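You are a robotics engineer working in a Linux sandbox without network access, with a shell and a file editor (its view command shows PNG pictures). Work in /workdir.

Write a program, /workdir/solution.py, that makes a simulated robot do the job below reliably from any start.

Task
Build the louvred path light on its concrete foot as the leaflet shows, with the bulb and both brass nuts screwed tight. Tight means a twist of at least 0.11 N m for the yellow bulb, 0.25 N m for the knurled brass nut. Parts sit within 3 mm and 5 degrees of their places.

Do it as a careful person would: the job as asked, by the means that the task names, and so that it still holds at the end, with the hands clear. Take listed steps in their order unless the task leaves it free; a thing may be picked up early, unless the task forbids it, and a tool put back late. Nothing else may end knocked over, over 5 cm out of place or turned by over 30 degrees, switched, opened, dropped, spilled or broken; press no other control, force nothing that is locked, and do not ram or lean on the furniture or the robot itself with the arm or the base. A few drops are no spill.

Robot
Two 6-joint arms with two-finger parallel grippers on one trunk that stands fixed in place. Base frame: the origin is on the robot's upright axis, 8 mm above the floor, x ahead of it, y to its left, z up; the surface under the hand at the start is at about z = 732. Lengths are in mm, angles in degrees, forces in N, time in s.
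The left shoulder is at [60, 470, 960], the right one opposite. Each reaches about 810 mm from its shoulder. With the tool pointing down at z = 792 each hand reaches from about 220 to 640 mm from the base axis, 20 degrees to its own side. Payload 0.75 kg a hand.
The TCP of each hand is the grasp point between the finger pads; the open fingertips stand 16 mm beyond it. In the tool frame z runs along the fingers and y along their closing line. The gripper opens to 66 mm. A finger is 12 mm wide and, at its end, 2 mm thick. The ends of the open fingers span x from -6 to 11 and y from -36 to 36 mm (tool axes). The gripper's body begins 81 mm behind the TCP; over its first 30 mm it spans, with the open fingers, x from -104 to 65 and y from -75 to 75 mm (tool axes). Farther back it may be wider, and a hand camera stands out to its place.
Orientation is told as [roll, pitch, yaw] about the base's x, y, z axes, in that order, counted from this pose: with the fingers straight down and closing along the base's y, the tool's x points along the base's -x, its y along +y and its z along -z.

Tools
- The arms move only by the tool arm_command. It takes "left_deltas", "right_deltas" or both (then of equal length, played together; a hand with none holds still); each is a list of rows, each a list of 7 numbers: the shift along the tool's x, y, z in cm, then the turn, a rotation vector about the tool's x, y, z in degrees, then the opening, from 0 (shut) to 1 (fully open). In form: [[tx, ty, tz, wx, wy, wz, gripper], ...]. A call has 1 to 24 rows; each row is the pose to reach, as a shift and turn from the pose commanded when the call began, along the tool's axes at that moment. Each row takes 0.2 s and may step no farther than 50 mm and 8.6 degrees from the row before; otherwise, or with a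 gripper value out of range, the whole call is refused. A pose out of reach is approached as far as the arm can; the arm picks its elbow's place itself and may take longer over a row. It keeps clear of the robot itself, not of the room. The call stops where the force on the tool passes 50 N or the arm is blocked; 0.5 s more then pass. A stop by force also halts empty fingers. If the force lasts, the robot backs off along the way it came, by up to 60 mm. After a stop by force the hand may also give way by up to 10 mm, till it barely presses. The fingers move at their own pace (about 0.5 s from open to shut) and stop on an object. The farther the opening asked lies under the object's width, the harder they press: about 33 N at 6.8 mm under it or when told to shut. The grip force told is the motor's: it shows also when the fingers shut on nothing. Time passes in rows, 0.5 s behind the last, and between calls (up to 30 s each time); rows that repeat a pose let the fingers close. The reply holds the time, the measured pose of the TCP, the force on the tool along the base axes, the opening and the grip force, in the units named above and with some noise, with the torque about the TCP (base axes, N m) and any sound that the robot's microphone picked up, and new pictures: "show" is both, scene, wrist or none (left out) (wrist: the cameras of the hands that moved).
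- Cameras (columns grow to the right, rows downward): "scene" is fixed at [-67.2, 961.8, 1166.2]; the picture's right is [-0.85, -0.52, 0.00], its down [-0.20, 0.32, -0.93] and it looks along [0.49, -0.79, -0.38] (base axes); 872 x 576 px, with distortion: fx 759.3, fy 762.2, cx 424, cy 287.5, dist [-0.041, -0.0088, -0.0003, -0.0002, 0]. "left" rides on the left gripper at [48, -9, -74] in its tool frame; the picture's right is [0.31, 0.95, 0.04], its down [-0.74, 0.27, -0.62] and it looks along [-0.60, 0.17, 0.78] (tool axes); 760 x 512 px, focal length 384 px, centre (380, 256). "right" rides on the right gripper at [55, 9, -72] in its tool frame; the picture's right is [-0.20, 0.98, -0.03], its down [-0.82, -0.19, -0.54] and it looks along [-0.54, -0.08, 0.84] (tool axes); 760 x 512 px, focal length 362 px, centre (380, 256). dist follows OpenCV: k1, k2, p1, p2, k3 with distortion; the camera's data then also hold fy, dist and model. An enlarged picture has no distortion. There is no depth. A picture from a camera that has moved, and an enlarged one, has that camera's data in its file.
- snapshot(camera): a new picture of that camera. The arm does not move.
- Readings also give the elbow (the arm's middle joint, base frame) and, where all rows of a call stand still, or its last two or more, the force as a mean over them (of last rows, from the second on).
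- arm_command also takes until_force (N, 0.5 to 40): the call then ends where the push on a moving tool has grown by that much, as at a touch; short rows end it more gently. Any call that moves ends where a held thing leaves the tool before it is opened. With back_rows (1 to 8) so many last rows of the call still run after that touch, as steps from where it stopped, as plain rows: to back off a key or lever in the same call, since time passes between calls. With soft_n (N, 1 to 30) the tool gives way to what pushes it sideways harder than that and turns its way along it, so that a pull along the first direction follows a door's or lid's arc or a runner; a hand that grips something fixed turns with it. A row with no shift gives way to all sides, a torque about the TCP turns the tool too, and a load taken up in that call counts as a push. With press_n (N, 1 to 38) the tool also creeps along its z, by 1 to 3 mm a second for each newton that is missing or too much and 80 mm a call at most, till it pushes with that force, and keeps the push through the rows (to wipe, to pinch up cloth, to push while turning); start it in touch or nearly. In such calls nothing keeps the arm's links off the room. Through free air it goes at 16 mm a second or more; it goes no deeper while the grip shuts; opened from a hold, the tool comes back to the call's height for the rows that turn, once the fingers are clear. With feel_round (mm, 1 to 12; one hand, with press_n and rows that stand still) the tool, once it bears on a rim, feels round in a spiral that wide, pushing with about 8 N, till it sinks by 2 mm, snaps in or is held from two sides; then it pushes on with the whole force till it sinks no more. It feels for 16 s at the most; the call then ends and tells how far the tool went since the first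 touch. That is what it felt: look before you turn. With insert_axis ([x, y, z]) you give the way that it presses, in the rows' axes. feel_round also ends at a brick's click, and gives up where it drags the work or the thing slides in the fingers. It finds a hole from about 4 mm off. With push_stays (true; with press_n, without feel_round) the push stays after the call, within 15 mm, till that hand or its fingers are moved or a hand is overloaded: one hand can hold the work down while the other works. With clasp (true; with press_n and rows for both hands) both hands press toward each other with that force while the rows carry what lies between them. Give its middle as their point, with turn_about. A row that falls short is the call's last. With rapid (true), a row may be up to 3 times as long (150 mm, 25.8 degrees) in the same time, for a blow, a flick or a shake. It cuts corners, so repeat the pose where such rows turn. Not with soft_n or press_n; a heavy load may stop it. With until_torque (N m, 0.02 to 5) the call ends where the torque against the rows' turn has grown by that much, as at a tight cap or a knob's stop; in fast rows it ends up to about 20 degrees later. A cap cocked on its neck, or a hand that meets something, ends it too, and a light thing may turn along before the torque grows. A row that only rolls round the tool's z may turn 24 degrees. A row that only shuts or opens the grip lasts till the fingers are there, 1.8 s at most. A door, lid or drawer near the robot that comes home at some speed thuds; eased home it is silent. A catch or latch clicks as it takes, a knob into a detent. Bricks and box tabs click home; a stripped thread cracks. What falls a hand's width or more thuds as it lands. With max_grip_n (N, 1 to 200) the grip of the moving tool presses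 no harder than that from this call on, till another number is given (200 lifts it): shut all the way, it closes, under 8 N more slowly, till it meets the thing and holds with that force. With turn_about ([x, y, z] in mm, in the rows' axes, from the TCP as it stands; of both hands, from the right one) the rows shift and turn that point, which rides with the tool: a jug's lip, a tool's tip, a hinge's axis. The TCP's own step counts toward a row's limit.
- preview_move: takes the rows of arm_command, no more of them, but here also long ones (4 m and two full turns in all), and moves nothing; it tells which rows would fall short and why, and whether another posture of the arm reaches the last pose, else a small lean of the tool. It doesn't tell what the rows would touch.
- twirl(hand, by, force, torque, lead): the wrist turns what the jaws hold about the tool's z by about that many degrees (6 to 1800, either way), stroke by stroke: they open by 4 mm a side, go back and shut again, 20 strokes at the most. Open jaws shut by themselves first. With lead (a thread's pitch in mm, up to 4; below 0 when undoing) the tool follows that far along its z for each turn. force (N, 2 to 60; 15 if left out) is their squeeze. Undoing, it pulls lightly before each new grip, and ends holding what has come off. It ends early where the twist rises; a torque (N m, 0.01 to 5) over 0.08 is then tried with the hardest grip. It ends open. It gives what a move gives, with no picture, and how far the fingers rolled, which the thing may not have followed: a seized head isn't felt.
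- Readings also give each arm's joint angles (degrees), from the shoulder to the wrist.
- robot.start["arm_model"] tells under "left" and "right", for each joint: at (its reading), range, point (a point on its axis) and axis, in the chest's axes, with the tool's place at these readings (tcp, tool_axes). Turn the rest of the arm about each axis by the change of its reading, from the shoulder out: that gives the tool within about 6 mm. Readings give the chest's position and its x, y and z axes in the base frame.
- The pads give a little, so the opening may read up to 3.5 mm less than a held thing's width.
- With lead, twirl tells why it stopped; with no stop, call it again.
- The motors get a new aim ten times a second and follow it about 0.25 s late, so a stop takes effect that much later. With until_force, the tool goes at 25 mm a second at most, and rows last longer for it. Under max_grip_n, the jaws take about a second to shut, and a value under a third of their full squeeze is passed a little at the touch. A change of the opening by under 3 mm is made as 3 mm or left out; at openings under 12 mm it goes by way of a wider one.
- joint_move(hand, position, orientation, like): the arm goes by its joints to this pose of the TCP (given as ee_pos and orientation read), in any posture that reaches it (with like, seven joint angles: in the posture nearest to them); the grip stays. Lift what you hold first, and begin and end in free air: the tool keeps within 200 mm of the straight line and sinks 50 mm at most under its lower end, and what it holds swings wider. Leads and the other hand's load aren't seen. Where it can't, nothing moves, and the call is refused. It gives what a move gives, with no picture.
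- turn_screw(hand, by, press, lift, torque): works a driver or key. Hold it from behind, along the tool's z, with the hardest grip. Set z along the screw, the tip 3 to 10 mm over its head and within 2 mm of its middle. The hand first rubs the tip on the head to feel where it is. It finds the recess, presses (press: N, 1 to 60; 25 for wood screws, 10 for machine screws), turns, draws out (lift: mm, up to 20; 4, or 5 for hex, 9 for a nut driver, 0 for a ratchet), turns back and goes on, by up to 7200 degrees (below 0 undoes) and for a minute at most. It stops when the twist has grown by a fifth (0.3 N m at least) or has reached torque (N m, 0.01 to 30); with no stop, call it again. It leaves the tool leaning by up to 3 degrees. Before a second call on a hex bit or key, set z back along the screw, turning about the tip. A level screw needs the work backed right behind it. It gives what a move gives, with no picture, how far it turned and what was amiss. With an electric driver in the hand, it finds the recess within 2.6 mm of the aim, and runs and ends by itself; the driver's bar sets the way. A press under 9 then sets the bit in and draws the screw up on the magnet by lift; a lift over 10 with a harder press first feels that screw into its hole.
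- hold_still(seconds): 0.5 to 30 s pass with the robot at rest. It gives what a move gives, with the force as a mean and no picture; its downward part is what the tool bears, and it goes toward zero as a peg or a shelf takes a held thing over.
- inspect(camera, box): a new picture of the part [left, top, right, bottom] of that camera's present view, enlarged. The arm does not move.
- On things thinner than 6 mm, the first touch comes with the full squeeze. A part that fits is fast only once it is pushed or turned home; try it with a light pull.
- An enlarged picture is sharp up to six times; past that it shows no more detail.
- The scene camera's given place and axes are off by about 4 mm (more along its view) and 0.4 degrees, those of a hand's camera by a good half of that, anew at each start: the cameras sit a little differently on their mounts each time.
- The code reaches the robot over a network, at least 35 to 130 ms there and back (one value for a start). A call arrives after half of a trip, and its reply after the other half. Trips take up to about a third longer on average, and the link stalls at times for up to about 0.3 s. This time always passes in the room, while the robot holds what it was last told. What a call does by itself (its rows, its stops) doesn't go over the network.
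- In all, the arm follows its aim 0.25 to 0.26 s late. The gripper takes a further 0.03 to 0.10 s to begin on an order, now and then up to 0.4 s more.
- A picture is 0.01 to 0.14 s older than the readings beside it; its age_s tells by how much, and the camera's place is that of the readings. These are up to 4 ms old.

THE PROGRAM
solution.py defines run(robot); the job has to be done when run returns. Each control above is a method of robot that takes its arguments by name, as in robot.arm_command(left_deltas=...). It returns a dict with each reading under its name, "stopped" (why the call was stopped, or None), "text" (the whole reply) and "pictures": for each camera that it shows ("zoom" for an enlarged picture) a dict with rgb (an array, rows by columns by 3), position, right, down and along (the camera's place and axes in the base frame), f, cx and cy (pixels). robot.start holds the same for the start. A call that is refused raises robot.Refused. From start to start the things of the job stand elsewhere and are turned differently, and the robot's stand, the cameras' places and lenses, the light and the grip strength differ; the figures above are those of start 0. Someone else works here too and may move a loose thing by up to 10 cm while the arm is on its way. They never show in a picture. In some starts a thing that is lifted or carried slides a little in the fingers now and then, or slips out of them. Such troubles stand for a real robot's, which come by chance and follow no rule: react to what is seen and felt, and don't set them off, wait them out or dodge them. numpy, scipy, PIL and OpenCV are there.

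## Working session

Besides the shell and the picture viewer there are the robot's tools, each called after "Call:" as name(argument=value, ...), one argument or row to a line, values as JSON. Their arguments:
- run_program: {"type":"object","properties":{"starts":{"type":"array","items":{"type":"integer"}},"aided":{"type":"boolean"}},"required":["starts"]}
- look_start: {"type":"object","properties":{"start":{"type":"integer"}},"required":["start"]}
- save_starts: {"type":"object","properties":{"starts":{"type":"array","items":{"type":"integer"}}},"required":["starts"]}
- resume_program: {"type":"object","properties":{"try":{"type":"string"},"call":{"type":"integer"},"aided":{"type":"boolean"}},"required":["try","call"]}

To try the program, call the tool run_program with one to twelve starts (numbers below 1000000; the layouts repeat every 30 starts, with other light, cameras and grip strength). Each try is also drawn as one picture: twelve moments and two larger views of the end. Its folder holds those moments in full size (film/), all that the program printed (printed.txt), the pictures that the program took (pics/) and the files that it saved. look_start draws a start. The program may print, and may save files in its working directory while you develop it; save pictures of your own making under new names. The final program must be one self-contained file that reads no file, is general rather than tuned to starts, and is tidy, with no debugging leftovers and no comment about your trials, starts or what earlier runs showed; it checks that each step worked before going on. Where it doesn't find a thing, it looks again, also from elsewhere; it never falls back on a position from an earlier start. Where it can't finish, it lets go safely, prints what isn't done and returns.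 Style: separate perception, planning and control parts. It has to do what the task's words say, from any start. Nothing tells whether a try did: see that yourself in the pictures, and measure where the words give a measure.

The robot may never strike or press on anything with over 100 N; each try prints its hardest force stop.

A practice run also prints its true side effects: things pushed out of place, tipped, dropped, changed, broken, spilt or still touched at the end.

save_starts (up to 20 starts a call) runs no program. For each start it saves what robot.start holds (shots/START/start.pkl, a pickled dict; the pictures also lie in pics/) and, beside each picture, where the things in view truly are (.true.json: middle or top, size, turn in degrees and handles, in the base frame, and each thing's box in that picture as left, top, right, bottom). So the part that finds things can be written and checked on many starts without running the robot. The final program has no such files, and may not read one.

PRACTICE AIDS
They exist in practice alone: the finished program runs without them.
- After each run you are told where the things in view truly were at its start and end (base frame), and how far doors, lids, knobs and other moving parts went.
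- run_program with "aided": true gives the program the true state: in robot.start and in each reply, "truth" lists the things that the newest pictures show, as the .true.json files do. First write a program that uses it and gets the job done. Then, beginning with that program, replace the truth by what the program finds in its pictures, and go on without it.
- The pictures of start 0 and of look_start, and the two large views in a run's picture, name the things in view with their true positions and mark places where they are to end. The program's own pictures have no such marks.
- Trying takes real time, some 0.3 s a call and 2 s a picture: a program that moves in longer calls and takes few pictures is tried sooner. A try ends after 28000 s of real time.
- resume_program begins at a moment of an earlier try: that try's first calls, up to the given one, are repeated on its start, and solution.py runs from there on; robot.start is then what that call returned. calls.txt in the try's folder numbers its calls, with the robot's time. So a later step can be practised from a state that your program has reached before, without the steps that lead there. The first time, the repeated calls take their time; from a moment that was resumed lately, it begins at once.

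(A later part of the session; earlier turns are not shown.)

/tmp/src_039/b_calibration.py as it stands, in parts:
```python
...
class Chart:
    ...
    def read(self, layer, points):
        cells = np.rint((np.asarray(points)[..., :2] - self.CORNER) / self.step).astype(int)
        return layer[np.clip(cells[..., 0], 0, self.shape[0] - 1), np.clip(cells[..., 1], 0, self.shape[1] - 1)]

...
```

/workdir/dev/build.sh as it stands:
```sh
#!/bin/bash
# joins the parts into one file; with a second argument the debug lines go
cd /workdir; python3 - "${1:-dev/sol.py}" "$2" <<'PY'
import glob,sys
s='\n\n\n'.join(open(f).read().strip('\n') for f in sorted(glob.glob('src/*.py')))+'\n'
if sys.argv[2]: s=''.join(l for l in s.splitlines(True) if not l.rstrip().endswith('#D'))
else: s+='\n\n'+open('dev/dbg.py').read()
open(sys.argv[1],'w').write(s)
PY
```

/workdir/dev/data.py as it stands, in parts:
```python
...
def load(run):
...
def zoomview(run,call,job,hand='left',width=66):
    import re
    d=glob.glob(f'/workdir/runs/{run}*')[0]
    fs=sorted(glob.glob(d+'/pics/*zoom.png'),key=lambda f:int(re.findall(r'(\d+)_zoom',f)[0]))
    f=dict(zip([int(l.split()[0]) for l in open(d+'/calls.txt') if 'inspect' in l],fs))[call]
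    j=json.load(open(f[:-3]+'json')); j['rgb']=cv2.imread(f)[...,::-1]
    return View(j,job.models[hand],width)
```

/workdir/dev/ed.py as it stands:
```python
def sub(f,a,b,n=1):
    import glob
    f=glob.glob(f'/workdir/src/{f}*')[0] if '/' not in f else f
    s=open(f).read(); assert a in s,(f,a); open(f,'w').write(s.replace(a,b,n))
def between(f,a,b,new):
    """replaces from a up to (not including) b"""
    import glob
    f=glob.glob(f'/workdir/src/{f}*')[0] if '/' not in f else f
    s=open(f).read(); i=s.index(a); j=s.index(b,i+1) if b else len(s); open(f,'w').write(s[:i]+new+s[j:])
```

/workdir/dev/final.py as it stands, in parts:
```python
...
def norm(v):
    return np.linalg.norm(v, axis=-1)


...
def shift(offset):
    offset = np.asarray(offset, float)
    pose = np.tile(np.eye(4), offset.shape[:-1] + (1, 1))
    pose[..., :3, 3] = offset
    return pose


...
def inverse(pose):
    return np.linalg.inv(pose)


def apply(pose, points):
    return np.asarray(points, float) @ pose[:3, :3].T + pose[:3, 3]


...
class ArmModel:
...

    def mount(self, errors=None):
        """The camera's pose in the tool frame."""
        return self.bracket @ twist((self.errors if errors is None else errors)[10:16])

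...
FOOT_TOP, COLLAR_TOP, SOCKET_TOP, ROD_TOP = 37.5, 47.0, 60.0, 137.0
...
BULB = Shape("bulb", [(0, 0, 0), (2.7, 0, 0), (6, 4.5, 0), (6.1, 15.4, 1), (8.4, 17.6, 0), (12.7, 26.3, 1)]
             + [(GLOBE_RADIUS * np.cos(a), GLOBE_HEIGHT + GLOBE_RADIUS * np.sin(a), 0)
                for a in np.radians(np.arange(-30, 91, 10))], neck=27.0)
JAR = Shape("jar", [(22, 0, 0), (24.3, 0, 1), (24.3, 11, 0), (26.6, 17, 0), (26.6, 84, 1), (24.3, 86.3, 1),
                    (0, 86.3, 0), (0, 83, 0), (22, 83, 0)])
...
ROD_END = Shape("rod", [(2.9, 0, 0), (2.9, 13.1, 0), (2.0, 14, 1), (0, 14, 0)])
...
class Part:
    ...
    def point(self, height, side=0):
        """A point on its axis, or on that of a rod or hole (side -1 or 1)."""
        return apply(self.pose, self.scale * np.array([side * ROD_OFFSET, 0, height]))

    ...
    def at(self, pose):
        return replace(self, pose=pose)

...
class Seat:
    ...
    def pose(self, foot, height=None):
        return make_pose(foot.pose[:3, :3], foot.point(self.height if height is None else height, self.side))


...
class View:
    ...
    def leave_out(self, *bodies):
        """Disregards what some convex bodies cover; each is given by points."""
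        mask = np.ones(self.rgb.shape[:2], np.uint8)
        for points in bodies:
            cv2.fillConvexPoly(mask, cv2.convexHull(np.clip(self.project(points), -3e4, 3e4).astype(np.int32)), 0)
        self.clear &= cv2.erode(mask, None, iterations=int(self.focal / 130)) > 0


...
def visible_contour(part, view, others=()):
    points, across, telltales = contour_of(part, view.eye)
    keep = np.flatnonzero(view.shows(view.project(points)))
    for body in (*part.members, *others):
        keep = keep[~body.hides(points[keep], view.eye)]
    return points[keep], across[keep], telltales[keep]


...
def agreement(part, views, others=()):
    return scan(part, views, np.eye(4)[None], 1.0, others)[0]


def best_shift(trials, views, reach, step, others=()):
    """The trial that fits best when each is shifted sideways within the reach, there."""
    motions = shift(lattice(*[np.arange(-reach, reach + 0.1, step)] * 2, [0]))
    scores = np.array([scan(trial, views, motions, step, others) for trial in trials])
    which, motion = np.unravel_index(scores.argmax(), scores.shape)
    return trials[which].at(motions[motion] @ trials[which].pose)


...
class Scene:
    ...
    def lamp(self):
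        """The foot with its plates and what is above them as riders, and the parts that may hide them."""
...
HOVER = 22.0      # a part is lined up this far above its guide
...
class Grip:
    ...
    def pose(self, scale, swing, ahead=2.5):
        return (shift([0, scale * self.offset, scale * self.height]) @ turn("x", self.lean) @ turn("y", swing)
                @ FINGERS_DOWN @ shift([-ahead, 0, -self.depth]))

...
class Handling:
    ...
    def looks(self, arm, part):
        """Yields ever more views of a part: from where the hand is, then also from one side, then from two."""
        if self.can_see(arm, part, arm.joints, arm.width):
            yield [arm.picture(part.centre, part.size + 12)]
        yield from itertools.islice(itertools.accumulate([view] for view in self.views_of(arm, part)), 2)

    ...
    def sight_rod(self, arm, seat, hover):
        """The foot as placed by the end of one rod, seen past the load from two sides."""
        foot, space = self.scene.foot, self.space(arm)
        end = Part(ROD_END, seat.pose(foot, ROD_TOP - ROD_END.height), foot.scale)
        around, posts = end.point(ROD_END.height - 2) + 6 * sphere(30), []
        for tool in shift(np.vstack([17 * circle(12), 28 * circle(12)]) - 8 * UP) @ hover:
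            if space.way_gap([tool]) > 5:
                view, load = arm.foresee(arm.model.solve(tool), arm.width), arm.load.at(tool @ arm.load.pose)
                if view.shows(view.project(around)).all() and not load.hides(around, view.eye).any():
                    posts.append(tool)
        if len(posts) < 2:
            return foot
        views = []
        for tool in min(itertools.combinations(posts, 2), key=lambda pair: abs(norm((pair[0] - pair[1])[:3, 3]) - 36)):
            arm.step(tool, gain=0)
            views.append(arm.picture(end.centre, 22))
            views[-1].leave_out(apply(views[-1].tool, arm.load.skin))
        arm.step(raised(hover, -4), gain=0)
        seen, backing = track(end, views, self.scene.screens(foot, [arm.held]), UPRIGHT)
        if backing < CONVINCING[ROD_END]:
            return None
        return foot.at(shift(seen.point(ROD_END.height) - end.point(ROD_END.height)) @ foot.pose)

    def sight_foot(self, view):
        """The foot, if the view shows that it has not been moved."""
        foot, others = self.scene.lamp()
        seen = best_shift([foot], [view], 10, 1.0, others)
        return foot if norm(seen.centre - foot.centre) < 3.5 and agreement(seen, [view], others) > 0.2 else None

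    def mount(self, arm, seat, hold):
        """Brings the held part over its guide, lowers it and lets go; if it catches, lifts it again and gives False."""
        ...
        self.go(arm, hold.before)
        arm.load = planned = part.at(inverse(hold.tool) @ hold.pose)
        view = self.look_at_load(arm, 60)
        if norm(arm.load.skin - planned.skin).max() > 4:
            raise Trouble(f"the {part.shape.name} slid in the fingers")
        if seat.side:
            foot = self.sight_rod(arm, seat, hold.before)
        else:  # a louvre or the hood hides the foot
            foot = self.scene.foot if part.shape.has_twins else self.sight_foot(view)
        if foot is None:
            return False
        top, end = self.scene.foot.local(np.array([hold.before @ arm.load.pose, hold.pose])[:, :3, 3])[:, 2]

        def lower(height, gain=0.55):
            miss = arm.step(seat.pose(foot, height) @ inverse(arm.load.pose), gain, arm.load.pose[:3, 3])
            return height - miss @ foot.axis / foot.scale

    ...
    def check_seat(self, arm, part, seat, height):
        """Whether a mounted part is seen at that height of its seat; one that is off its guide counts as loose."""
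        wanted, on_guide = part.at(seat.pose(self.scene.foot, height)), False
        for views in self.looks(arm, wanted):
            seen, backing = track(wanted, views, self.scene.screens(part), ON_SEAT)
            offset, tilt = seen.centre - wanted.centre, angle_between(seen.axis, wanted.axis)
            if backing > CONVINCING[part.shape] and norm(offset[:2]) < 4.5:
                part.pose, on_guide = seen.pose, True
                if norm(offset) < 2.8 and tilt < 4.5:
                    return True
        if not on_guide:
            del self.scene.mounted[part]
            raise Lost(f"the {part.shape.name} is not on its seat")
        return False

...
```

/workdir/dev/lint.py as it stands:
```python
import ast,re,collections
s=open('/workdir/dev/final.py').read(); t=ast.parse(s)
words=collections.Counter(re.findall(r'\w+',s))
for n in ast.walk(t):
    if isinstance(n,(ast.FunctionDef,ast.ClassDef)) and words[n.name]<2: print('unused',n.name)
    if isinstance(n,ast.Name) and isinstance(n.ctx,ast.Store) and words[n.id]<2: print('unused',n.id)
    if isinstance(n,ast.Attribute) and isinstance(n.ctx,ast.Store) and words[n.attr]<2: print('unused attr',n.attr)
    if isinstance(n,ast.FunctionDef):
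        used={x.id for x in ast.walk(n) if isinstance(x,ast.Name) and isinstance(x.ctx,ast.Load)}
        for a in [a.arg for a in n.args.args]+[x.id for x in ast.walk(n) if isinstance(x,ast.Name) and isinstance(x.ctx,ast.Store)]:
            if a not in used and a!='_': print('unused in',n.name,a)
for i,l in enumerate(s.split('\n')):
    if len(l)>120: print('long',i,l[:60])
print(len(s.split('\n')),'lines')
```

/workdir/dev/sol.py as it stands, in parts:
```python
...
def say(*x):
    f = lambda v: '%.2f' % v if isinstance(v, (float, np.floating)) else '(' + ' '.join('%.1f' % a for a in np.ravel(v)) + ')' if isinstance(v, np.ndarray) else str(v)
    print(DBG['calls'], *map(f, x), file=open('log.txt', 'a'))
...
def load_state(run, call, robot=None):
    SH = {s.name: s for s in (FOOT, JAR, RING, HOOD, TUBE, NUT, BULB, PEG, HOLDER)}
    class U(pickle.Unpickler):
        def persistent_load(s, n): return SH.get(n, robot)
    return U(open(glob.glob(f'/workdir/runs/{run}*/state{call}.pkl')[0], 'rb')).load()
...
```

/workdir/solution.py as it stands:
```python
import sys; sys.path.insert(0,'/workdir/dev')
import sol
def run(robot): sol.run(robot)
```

```bash
cd /workdir/dev && cat > e1.py <<'E'
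from ed import *
sub('h','''        return foot.at(shift(seen.point(ROD_END.height) - end.point(ROD_END.height)) @ foot.pose)
''','''        offset, sight = seen.point(ROD_END.height) - end.point(ROD_END.height), end.centre - views[0].eye
        offset -= sight / sight[2] * (offset[2] - np.clip(offset[2], -1.5, 1.5))  # the rod's height is known that well
        return foot.at(shift(offset) @ foot.pose)
''')
between('h','    def sight_foot(','    def mount(','''    def sight_foot(self, arm, view):
        """The foot, unless the view shows that it has been moved."""
        foot, others = self.scene.lamp()
        view.leave_out(apply(view.tool, arm.load.skin))
        if len(visible_contour(foot, view, others)[0]) < 40:
            return foot
        seen = best_shift([foot], [view], 10, 1.0, others)
        say('  lamp', seen.centre - foot.centre, agreement(seen, [view], others), len(visible_contour(foot, view, others)[0]))  #D
        return foot if norm(seen.centre - foot.centre) < 3.5 and agreement(seen, [view], others) > 0.2 else None

''')
sub('h','self.sight_foot(view)','self.sight_foot(arm, view)')
sub('h','for views in self.looks(arm, wanted):','for views in self.looks(arm, part):')
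E
python3 e1.py; cd ..; dev/use; cd dev; cat > t1.py <<'E'
from data import *
import re
open('log.txt','w')
for f in sorted(glob.glob('/workdir/runs/05[13]*/log.txt')):
    run=f.split('/')[-2]
    for m in re.finditer(r'(\d+) MARK (\w+)|(\d+)\s+lamp',open(f).read()):
        if m[1]: last=int(m[1]); kind=m[2]; continue
        if kind!='jar': continue
        job=load_state(run,last); v=zoomview(run,int(m[3]),job,width=55); foot=job.scene.foot
        job.worker.load=Part(JAR,inverse(v.tool)@job.to_do[0].pose(foot,HOVER+SOCKET_TOP+BULB.height-20),foot.scale)
        say(run,m[3],job.hands.sight_foot(job.worker,v) is not None)
print(open('log.txt').read().replace('\n0 0',' 0'))
E
python3 t1.py; cd ..; dev/build.sh dev/final.py final; python3 dev/lint.py
```

```text
0   lamp (0.0 0.0 0.0) 0.75 336 051_start12 353 True
0   lamp (0.0 0.0 0.0) 0.57 142 051_start14 312 True
0   lamp (0.0 0.0 0.0) 0.66 316 051_start17 380 True
0   lamp (0.0 0.0 0.0) 0.73 228 051_start19 455 True
0   lamp (0.0 0.0 0.0) 0.67 170 051_start2 362 True 053_start13 330 True
0   lamp (0.0 0.0 0.0) 0.77 328 053_start13 360 True
0   lamp (0.0 0.0 0.0) 0.73 101 053_start16 352 True
0   lamp (0.0 0.0 0.0) 0.70 316 053_start18 343 True
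0   lamp (0.0 0.0 0.0) 0.67 105 053_start34 262 True
0   lamp (0.0 0.0 0.0) 0.69 257 053_start34 294 True
0   lamp (0.0 0.0 0.0) 0.67 309 053_start40 283 True

unused in edginess red
unused in edginess blue
unused in cue_volume layer
unused in cue_volume layer
2559 lines
```

```bash
cd /workdir && dev/build.sh solution.py final && grep -n -E "DBG|say\(|snap\(|pickle|open\(" solution.py; python3 -c "import solution"
```

```text
(no output)
```

Call:
run_program(
  starts=[15,31],
)

```text
start 15: the program ran to its end; ended at 1848 s after 1738 calls; force stops 0; side effects: none; picture: runs/054_start15/film.png
truly, at the start (base frame, mm): concrete lamp foot middle [438.0, -48.0, 823.0], turned -85.0 degrees; tinted lamp jar middle [547.0, 118.0, 797.0], turned -138.0 degrees; white spacer tube middle [285.0, -303.0, 768.0], turned -104.0 degrees; white spacer tube middle [427.0, -338.0, 768.0], turned 128.0 degrees; green louvre ring middle [373.0, 246.0, 763.0], turned 125.0 degrees; white spacer tube middle [288.0, -102.0, 768.0], turned -49.0 degrees; white spacer tube middle [335.0, -228.0, 768.0], turned -37.0 degrees; green louvre ring middle [586.0, 274.0, 761.0], turned 131.0 degrees; white spacer tube middle [543.0, -100.0, 768.0], turned 143.0 degrees; white spacer tube middle [234.0, -306.0, 768.0], turned 106.0 degrees; black lamp hood middle [458.0, -247.0, 777.0], turned -37.0 degrees; yellow bulb middle [463.0, 60.0, 771.0], turned 141.0 degrees; knurled brass nut middle [290.0, -193.0, 762.0], turned -92.0 degrees; knurled brass nut middle [325.0, -293.0, 762.0], turned 147.0 degrees; black lamp holder middle [610.0, 526.0, 771.0], turned -133.0 degrees; black lamp holder middle [656.0, 575.0, 771.0], turned -133.0 degrees
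truly, at the end (base frame, mm): concrete lamp foot middle [428.0, 130.0, 823.0], turned -84.0 degrees; green louvre ring middle [429.0, 130.0, 814.0], turned 96.0 degrees; green louvre ring middle [429.0, 131.0, 845.0], turned 96.0 degrees; black lamp hood middle [429.0, 130.0, 889.0], turned 96.0 degrees; knurled brass nut middle [433.0, 88.0, 891.0], turned 37.0 degrees; knurled brass nut middle [424.0, 173.0, 891.0], turned -81.0 degrees; black lamp holder middle [610.0, 526.0, 771.0], turned -133.0 degrees; amber bulb middle [668.0, 472.0, 774.0], turned -133.0 degrees; black lamp holder middle [656.0, 575.0, 771.0], turned -133.0 degrees; four-hole block middle [660.0, 525.0, 752.0], turned -133.0 degrees; amber bulb middle [714.0, 521.0, 774.0], turned -133.0 degrees; red work t-shirt middle [721.0, -390.0, 787.0], its own corners (two of the hem, then the upper outer ends) [[729.0, -297.0, 746.0], [738.0, -404.0, 744.0], [607.0, -290.0, 755.0], [791.0, -333.0, 744.0]], the middle of its top edge [672.0, -494.0, 747.0], 12% lying open
The path light is built; the bulb and both nuts are tight.

start 31: the program ran to its end; ended at 1355 s after 763 calls; force stops 0; side effects: none; picture: runs/054_start31/film.png
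truly, at the start (base frame, mm): concrete lamp foot middle [520.0, 225.0, 820.0], turned -86.0 degrees; tinted lamp jar middle [585.0, 323.0, 793.0], turned 17.0 degrees; white spacer tube middle [658.0, 154.0, 763.0], turned -37.0 degrees; white spacer tube middle [350.0, 280.0, 763.0], turned 147.0 degrees; green louvre ring middle [346.0, 454.0, 757.0], turned -66.0 degrees; white spacer tube middle [578.0, -115.0, 763.0], turned 126.0 degrees; white spacer tube middle [436.0, -97.0, 763.0], turned -39.0 degrees; green louvre ring middle [545.0, 486.0, 757.0], turned -27.0 degrees; white spacer tube middle [420.0, -149.0, 763.0], turned -47.0 degrees; white spacer tube middle [541.0, 130.0, 763.0], turned -154.0 degrees; black lamp hood middle [593.0, 5.0, 772.0], turned -18.0 degrees; yellow bulb middle [430.0, 303.0, 766.0], turned -57.0 degrees; knurled brass nut middle [386.0, 103.0, 756.0], turned 163.0 degrees; knurled brass nut middle [488.0, -57.0, 756.0], turned 96.0 degrees; path light board middle [500.0, 203.0, 749.0], turned -82.0 degrees
truly, at the end (base frame, mm): concrete lamp foot middle [430.0, 190.0, 820.0], turned -98.0 degrees; tinted lamp jar middle [430.0, 190.0, 832.0], turned -15.0 degrees; white spacer tube middle [423.0, 146.0, 834.0], turned 31.0 degrees; white spacer tube middle [435.0, 235.0, 802.0], turned -120.0 degrees; green louvre ring middle [430.0, 191.0, 811.0], turned -97.0 degrees; white spacer tube middle [579.0, -119.0, 763.0], turned 126.0 degrees; white spacer tube middle [435.0, 235.0, 834.0], turned -70.0 degrees; green louvre ring middle [513.0, 313.0, 757.0], turned -1.0 degrees; white spacer tube middle [421.0, -153.0, 763.0], turned -47.0 degrees; white spacer tube middle [423.0, 146.0, 802.0], turned -35.0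 degrees; black lamp hood middle [594.0, 1.0, 772.0], turned -18.0 degrees; knurled brass nut middle [387.0, 98.0, 756.0], turned 163.0 degrees; knurled brass nut middle [489.0, -61.0, 756.0], turned 96.0 degrees; path light board middle [501.0, 199.0, 749.0], turned -81.0 degrees
Stopped because no ring is to be seen. Not done: ring, tube, tube, hood, nut, nut.
```

View /workdir/runs/054_start31/film.png

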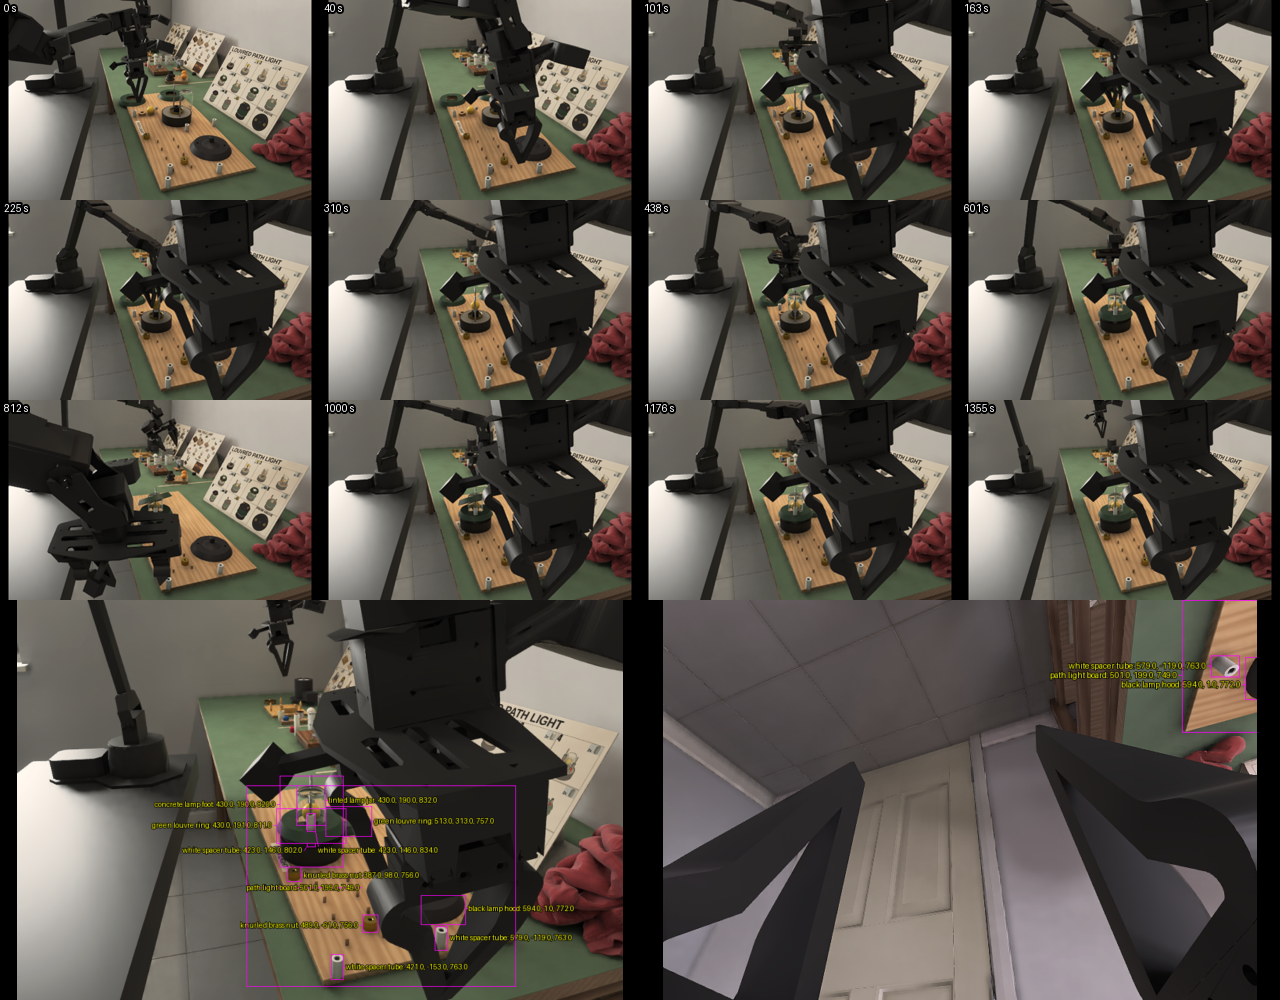

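```bash
cd /workdir; awk '{printf "%s%s ", ($4=="inspect"?"I":($4=="joint_move"?"J":"")), ($4=="arm_command"?"":$1"@"int($2))}' runs/054_start31/calls.txt | tr -s ' ' | fold -w 200; echo; ls runs/054_start31/pics | grep -E "left.png" | tr '\n' ' ' | sed 's/_left.png//g'
```

```text
J1@1 J2@3 I21@76 I43@97 I45@101 I47@104 I49@108 I58@117 I61@126 I64@128 I75@138 I83@146 I85@147 I97@158 I99@160 I114@173 I116@175 I127@185 I129@187 I140@197 I142@198 I154@209 I156@211 I168@221 I170@22
3 I181@233 I183@235 I194@245 I196@246 I208@258 I210@259 I221@270 I223@272 I234@282 I236@284 J251@299 J252@300 I254@302 I256@305 I257@306 I259@310 I268@318 I271@325 I277@330 I288@340 I290@344 I292@347 
I314@418 I316@420 I318@424 I327@432 I330@439 I332@440 I334@442 I338@445 I356@465 I358@469 I367@477 I369@483 I371@484 I373@486 I377@489 I394@507 I396@512 I405@520 I408@528 I411@530 I420@537 I422@540 I4
31@548 I433@554 I435@555 I437@557 I441@560 I457@577 I459@580 I468@588 I471@595 I473@597 I475@599 I479@602 I495@618 I497@622 I506@631 I509@638 I512@640 I521@648 I523@650 I525@653 I547@732 I549@735 I551
@745 I561@754 I564@762 I567@764 I576@772 I578@775 I580@778 I602@859 I604@862 I626@924 I628@927 I650@989 I652@992 I654@1000 I663@1008 J665@1013 J666@1013 I688@1092 I690@1095 I712@1179 I714@1181 I736@12
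62 I738@1264 I760@1346 I762@1349 
000 003 004 006 007 008 010 011 012 014 015 016 018 019 020 022 023 330 331 332 333 334 336 337 338 339 340 341 342 343 344 345 347 574 575 576 577 578 580 581 582 583 584 585 586 587 588 589 590 632 633 634 635 636 637 638 639 640 641 642 644 645 646 647 648 658 659 660 661 662 663 664 665 666 667 668 670 671 672 673 674 683 684 685 687 688 689 690 691 692 693 694 695 696 697 698 699 723 724 725 726 727 728 729 730 731 732 733 734 735 736 737 739 748 749 751 752 753 754 755 756 757 758 759 760 761 762 763 764 774 775 776 777 778 779 780 781 782 783 784 785 786 787 788 789 799 800 801 802 803 804 805 806 807 808 809 810 811 812 813 814 
```

```bash
cd /workdir; ls; ls runs | tail -12; wc -l src/*; cat runs/054_start31/printed.txt; cat dev/data.py
```

```text
dev
pics
runs
shots
solution.py
src
start0
051_start19
051_start2
052_start2
053_start13
053_start15
053_start16
053_start18
053_start31
053_start34
053_start40
054_start15
054_start31
   236 src/a_geometry.py
   221 src/a_shapes.py
   317 src/b_calibration.py
   172 src/c_outline.py
   357 src/d_finding.py
   153 src/e_paths.py
   325 src/f_grasps.py
   151 src/g_control.py
   420 src/h_handling.py
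   219 src/i_job.py
  2571 total
Stopped because no ring is to be seen. Not done: ring, tube, tube, hood, nut, nut.
import pickle, json, glob, time, os, sys
import sol
from sol import *
np.set_printoptions(precision=2,suppress=True,linewidth=170)
def load(run):
    st,log=pickle.load(open(f'/workdir/runs/{run}/log.pkl','rb'))
    models={}
    for h in HANDS:
        B=np.mean([inverse(forward(h,read_joints(e['r'],h)))@told_camera(e['pic']) for e in log if e['h']==h],0); B[:3,:3]=nearest_rotation(B[:3,:3])
        models[h]=ArmModel(h,B)
    views=[View(e['pic'],models[e['h']],e['r'][e['h']+'_width']) for e in log]
    T={}
    for r in [st]+[e['r'] for e in log]:
        for t in r.get('truth',[]):
            if 'size' in t: T[(t['name'],tuple(t['centre']))]=t
    return models,views,list(T.values()),st
def loadcal(run):
    models,views,T,st=load(run)
    E,P=pickle.load(open(f'/workdir/runs/{run}/cal.pkl','rb'))
    for h in HANDS: models[h].errors=E[h]
    for v in views: v.refresh(); v.mask_fingers()
    return models,views,T,P
def save(name,im): cv2.imwrite('/workdir/dev/'+name,np.clip(im,0,255).astype(np.uint8)[...,::-1] if im.ndim==3 else np.clip(im,0,255).astype(np.uint8))
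def grid(ims,cols,sc=1):
    ims=[cv2.resize(i,None,fx=sc,fy=sc,interpolation=cv2.INTER_AREA) for i in ims]
    while len(ims)%cols: ims.append(ims[0]*0)
    return np.vstack([np.hstack(ims[i:i+cols]) for i in range(0,len(ims),cols)])

def draw(v,parts,others=(),crop=None,size=380,gamma=0.75,dots=True):
    """crop round the first part, contour in red"""
    p=crop or parts[0]; c=v.project(p.centre); l=apply(inverse(v.pose),p.centre); r=1.1*v.focal*p.size*norm(l)/l[2]**2; k=size/2/r
    A=np.array([[k,0,size/2-k*c[0]],[0,k,size/2-k*c[1]]]); im=cv2.warpAffine((255*(v.rgb/255.)**gamma).astype(np.uint8),A,(size,size),flags=cv2.INTER_CUBIC)
    for q in parts if dots else ():
        for u in v.project(visible_contour(q,v,[o for o in others if o is not q])[0])*k+A[:,2]:
            u=u.round().astype(int)
            if 0<=u[0]<size and 0<=u[1]<size: im[u[1],u[0]]=(255,0,0); im[u[1],u[0]-1]=(255,0,0)
    return im
def orbit():
    V=pickle.load(open('/workdir/runs/009_start0/views.pkl','rb')); out=[]
    for v,f in zip(V,sorted(glob.glob('/workdir/runs/009_start0/pics/*zoom.json'))):
        j=json.load(open(f)); j['rgb']=v[3].rgb; out.append((v[0],View(j,v[3].model,66)))
    return out
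def loadparts(run):
    S={s.name:s for s in (FOOT,JAR,RING,HOOD,TUBE,NUT,BULB)}
    return [Part(S[n],p,s) for n,p,s in pickle.load(open(f'/workdir/runs/{run}/parts.pkl','rb'))]
RUNS=['008_start0']+[f'007_start{s}' for s in (2,3,4,6,7,12,13,15,19)]
def light(run):
    E,P=pickle.load(open(f'/workdir/runs/{run}/cal.pkl','rb')); bench,br=pickle.load(open(f'/workdir/runs/{run}/bench.pkl','rb'))
    M={h:ArmModel(h,br[h]) for h in HANDS}
    for h in HANDS: M[h].errors=E[h]
    return M,bench,loadparts(run)
def surveyed(run,call,log):
    """a try's state with the views of one of its surveys"""
    job=load_state(run,call); _,L=pickle.load(open(glob.glob(f'/workdir/runs/{run}*/log{log}.pkl')[0],'rb'))
    return job,[View(e['pic'],job.models[e['h']],e['r'][e['h']+'_width']) for e in L]
def zoomview(run,call,job,hand='left',width=66):
    import re
    d=glob.glob(f'/workdir/runs/{run}*')[0]
    fs=sorted(glob.glob(d+'/pics/*zoom.png'),key=lambda f:int(re.findall(r'(\d+)_zoom',f)[0]))
    f=dict(zip([int(l.split()[0]) for l in open(d+'/calls.txt') if 'inspect' in l],fs))[call]
    j=json.load(open(f[:-3]+'json')); j['rgb']=cv2.imread(f)[...,::-1]
    return View(j,job.models[hand],width)
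```

```bash
cd /workdir; cat src/i_job*
```

```text
# =====================================================================================
# The job
# =====================================================================================

WORKER = "left"   # the hand that mounts; the other one hands things on by way of the board
PATIENCE = 9      # setbacks that one step of the leaflet may take

# Postures from which the hands' cameras see the whole bench from many sides, with every joint varied.
SURVEY = {
    "left": [(-22, -20, 121, 27, 68, 103), (0, 7, 105, 31, 52, 59), (16, -9, 126, -24, 19, 31),
             (8, -5, 116, -15, 93, -8), (2, -25, 121, 10, 86, -10), (-1, 23, 86, 46, 88, -27),
             (3, 3, 109, -25, 48, -45), (-5, 31, 54, -14, 116, -101), (-6, -18, 125, -25, 54, -113),
             (27, -23, 127, -28, 65, -90), (-2, 5, 97, 15, 54, -134), (30, 13, 95, 27, 59, -95),
             (52, 28, 66, 9, 106, 49), (64, -5, 114, -24, 51, 125), (43, 37, 46, -16, 88, 116),
             (36, 26, 69, -15, 71, 49)],
    "right": [(44, 29, 58, 0, 68, 130), (52, 8, 102, 24, 50, 26), (43, 7, 107, -10, 21, 14),
              (68, 37, 51, -14, 108, -19), (21, 37, 61, 48, 90, -16), (41, 38, 48, 6, 69, -74),
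              (48, 35, 52, -12, 74, -103), (37, 9, 102, -31, 52, -100), (50, -24, 135, -24, 56, -2),
              (24, -7, 122, 33, 51, -56), (7, -22, 131, 23, 57, -76), (8, -24, 126, 11, 75, -82),
              (11, 11, 94, 22, 54, -141), (1, 38, 48, 14, 115, -119), (9, 27, 68, 4, 105, 139),
              (20, 0, 100, 0, 70, 30)],
}


def survey_postures(count):
    """Pairs of postures for the survey with this number; each one looks from a little elsewhere."""
    return np.array([SURVEY[hand] for hand in HANDS]).swapaxes(0, 1) + np.sin(2 * count) * np.array([3, 0, 0, 0, 0, 18])


def survey(robot, arms, postures):
    """Takes both arms through their postures, from the first one on; returns their views."""
    views = []
    for goals in postures:
        moves = list(zip(arms.values(), goals))
        count = max(len(joint_path(arm.hand, arm.aimed_joints, goal, 55, 18)) for arm, goal in moves)
        rows = {arm.hand + "_deltas": arm.rows(joint_path(arm.hand, arm.aimed_joints, goal, 55, 18, count) + [goal] * 2)
                for arm, goal in moves}
        reply = ask(robot, "arm_command", **rows, rapid=True, show="wrist")
        for arm, goal in moves:
            arm.take(reply)
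            views.append(View(reply["pictures"][arm.hand], arm.model, arm.width))
            DBG.setdefault('log', []).append(dict(h=arm.hand, r={k: v for k, v in reply.items() if k not in ('pictures', 'text')}, pic=reply['pictures'][arm.hand]))  #D
            if fault_of(reply):
                arm.jump(arm.readings)
    dump_survey()  #D
    return views


def first_look(robot, arms, postures):
    """Calibrates the arms, and finds the bench and the parts."""
    for arm, posture in zip(arms.values(), postures[0]):
        arm.jump(posture)
    views = survey(robot, arms, postures)
    height, room = calibrate({hand: arm.model for hand, arm in arms.items()}, views)
    for arm in arms.values():
        arm.aim = arm.readings
    scene = Scene(Bench(views, height, room, 1.025), [])
    for shape in (HOOD, RING, FOOT):
        add_parts(views, scene, fits_on_bench(views, scene, shape, growth=0.03))
    scene = Scene(Bench(views, height, room, float(np.median([part.scale for part in scene.parts] or 1.025))), [])
    take_stock(views, scene)
    for part in scene.parts:
        scene.bench.clutter = scene.bench.clutter[norm(scene.bench.clutter - part.centre) > part.size + 15]
    return scene


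class Job:
    """Follows the leaflet, checks each step, and starts a step afresh from what it sees when that goes wrong."""

    def __init__(self, robot):
        self.robot, self.arms = robot, {hand: Arm(robot, hand) for hand in HANDS}
        self.worker = self.arms[WORKER]
        self.models = {hand: arm.model for hand, arm in self.arms.items()}
        self.scene = self.hands = None
        self.to_do = leaflet_seats()
        self.foot_ready, self.stale, self.wants_rest = False, True, False
        self.surveys = 0
        self.tried = []  # the picks of this step so far

    def build(self):
        while self.to_do:
            seat, setbacks = self.to_do[0], 0
            self.tried = []
            while seat in self.to_do:
                if not self.tried and not self.stale and DBG.get('marked') != seat: DBG['marked'] = seat; mark(self)  #D
                try:
                    self.advance(seat)
                except Exception as trouble:
                    say('TROUBLE', trouble if isinstance(trouble, Trouble) else __import__('traceback').format_exc())  #D
                    self.stale |= isinstance(trouble, Lost) or not isinstance(trouble, Trouble)
                    setbacks += 1
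                    if setbacks > PATIENCE or len(self.tried) > 2 * PATIENCE:
                        raise

    def advance(self, seat):
        """Does the next thing that this seat calls for."""
        carrier = next((arm for arm in self.arms.values() if arm.held), None)
        if carrier:
            self.deliver(carrier, seat)
        elif self.stale:
            self.look_round(seat)
        elif not self.foot_ready:
            self.prepare_foot()
        elif placed := [part for part, where in self.scene.mounted.items() if where == seat]:
            self.finish(placed[0], seat)
        else:
            self.take_one([part for part in self.scene.loose() if part.shape is seat.shape], seat)

    def look_round(self, seat):
        postures = survey_postures(self.surveys)
        self.surveys += 1
        if self.scene is None:
            self.scene = first_look(self.robot, self.arms, postures)
            self.hands = Handling(self.arms, self.scene)
        else:
            for arm in self.arms.values():
                self.hands.park(arm)
            for arm, posture in zip(self.arms.values(), postures[0]):
                self.hands.move(arm, posture, FULL_OPENING)
            take_stock(survey(self.robot, self.arms, postures), self.scene, seat)
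        self.stale = self.foot_ready = False

    def prepare_foot(self):
        """Slides a foot that stands tilted or far off to where the hand can turn things on it."""
        scene = self.scene
        if scene.missing(FOOT):
            raise Lost("the foot is not to be seen")
        scene.station, in_the_way = (scene.foot.pose, []) if scene.mounted else plan_station(scene, WORKER)
        say('station', (scene.station - scene.foot.pose)[:3, 3], [part.shape.name for part in in_the_way])  #D
        if in_the_way:
            self.take_one(in_the_way, None)
        elif norm((scene.station - scene.foot.pose)[:3, 3]) > 1:
            self.hands.slide_foot(self.worker, scene.station)
        else:
            self.hands.locate_lamp(self.worker)
            self.foot_ready = True

    def itinerary(self, part, seat):
        return Itinerary(self.scene, self.models, WORKER, part, seat)

    def take_one(self, parts, seat):
        """Picks up the handiest of these parts or, if all are hemmed in, one of their neighbours."""
        if not parts:
            raise Lost(f"no {seat.shape.name} is to be seen")
        options = []
        for part in sorted(parts, key=lambda part: norm(part.centre - self.scene.foot.centre)):
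            options.append((*self.itinerary(part, seat).first_leg(self.tried), part))
            if np.isfinite(options[-1][0]):
                break
        _, pick, direct, part = options[-1]
        for neighbour in self.scene.loose() if pick is None else ():
            if neighbour not in parts and min(neighbour.distance(other.skin).min() for other in parts) < 45:
                options.append((*self.itinerary(neighbour, None).first_leg(self.tried), neighbour))
                _, pick, direct, part = min(options, key=lambda option: option[0])
        say('take', part.shape.name, part.centre, _, pick and pick.hand, direct)  #D
        if pick is None:
            raise Lost(f"the {part.shape.name} cannot be grasped")
        self.tried.append(pick)
        self.wants_rest = not direct
        self.hands.pick(part, pick)

    def deliver(self, arm, seat):
        """Brings the held part to its seat or, if it is to be grasped anew, to a resting place."""
        part = arm.held
        self.hands.check_grip(arm)
        itinerary = self.itinerary(part, seat if part.shape is seat.shape and self.foot_ready else None)
        grasps = [(arm.grip, inverse(arm.load.pose))]
        mount = None if self.wants_rest else itinerary.straight(None, itinerary.at_seat(grasps))[2]
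        if mount:
            self.wants_rest = not self.hands.mount(arm, seat, mount)
            if self.wants_rest:
                self.foot_ready = False
                raise Trouble(f"the {part.shape.name} did not go onto its seat")
        elif (rest := itinerary.by_rest(arm.hand, None, grasps)[2]) and part.overturned:
            self.stale = True
            self.hands.topple(arm, rest)
        else:
            self.hands.put(arm, rest or self.tried[-1])

    def finish(self, part, seat):
        """Tightens a part that screws, and checks that it sits where it should."""
        if seat.shape in THREADS:
            mark(self, 'screw')  #D
            self.hands.check_seat(self.worker, part, seat, self.scene.foot.local(part.pose[:3, 3])[2])
            self.foot_ready = False
            Screwing(self.hands, self.worker, part).run()
            self.foot_ready = True
        for _ in range(2):
            if not self.foot_ready:
                self.prepare_foot()
            if self.hands.check_seat(self.worker, part, seat, seat.height):
                self.to_do.remove(seat)
                return
            self.foot_ready = False
        if seat.shape not in THREADS:
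            del self.scene.mounted[part]  # so it is taken off and put on anew
        raise Trouble(f"the {part.shape.name} does not sit right")

    def withdraw(self):
        """Sets down what is still held and takes the hands clear."""
        self.wants_rest = True
        for arm in sorted(self.arms.values(), key=lambda arm: not arm.held) if self.scene else ():
            try:
                if arm.held:
                    self.deliver(arm, self.to_do[0])
                self.hands.park(arm)
            except Exception as trouble:
                print(f"The {arm.hand} hand stays where it is: {trouble}.")


def run(robot):
    robot = Counted(robot); Job = resumed if RESUME else globals()['Job']  #D
    job = Job(robot)
    try:
        job.build()
        print("The path light is built; the bulb and both nuts are tight.")
    except Exception as trouble:
        print(f"Stopped because {trouble}. Not done: {', '.join(seat.shape.name for seat in job.to_do)}.")
    job.withdraw()
```

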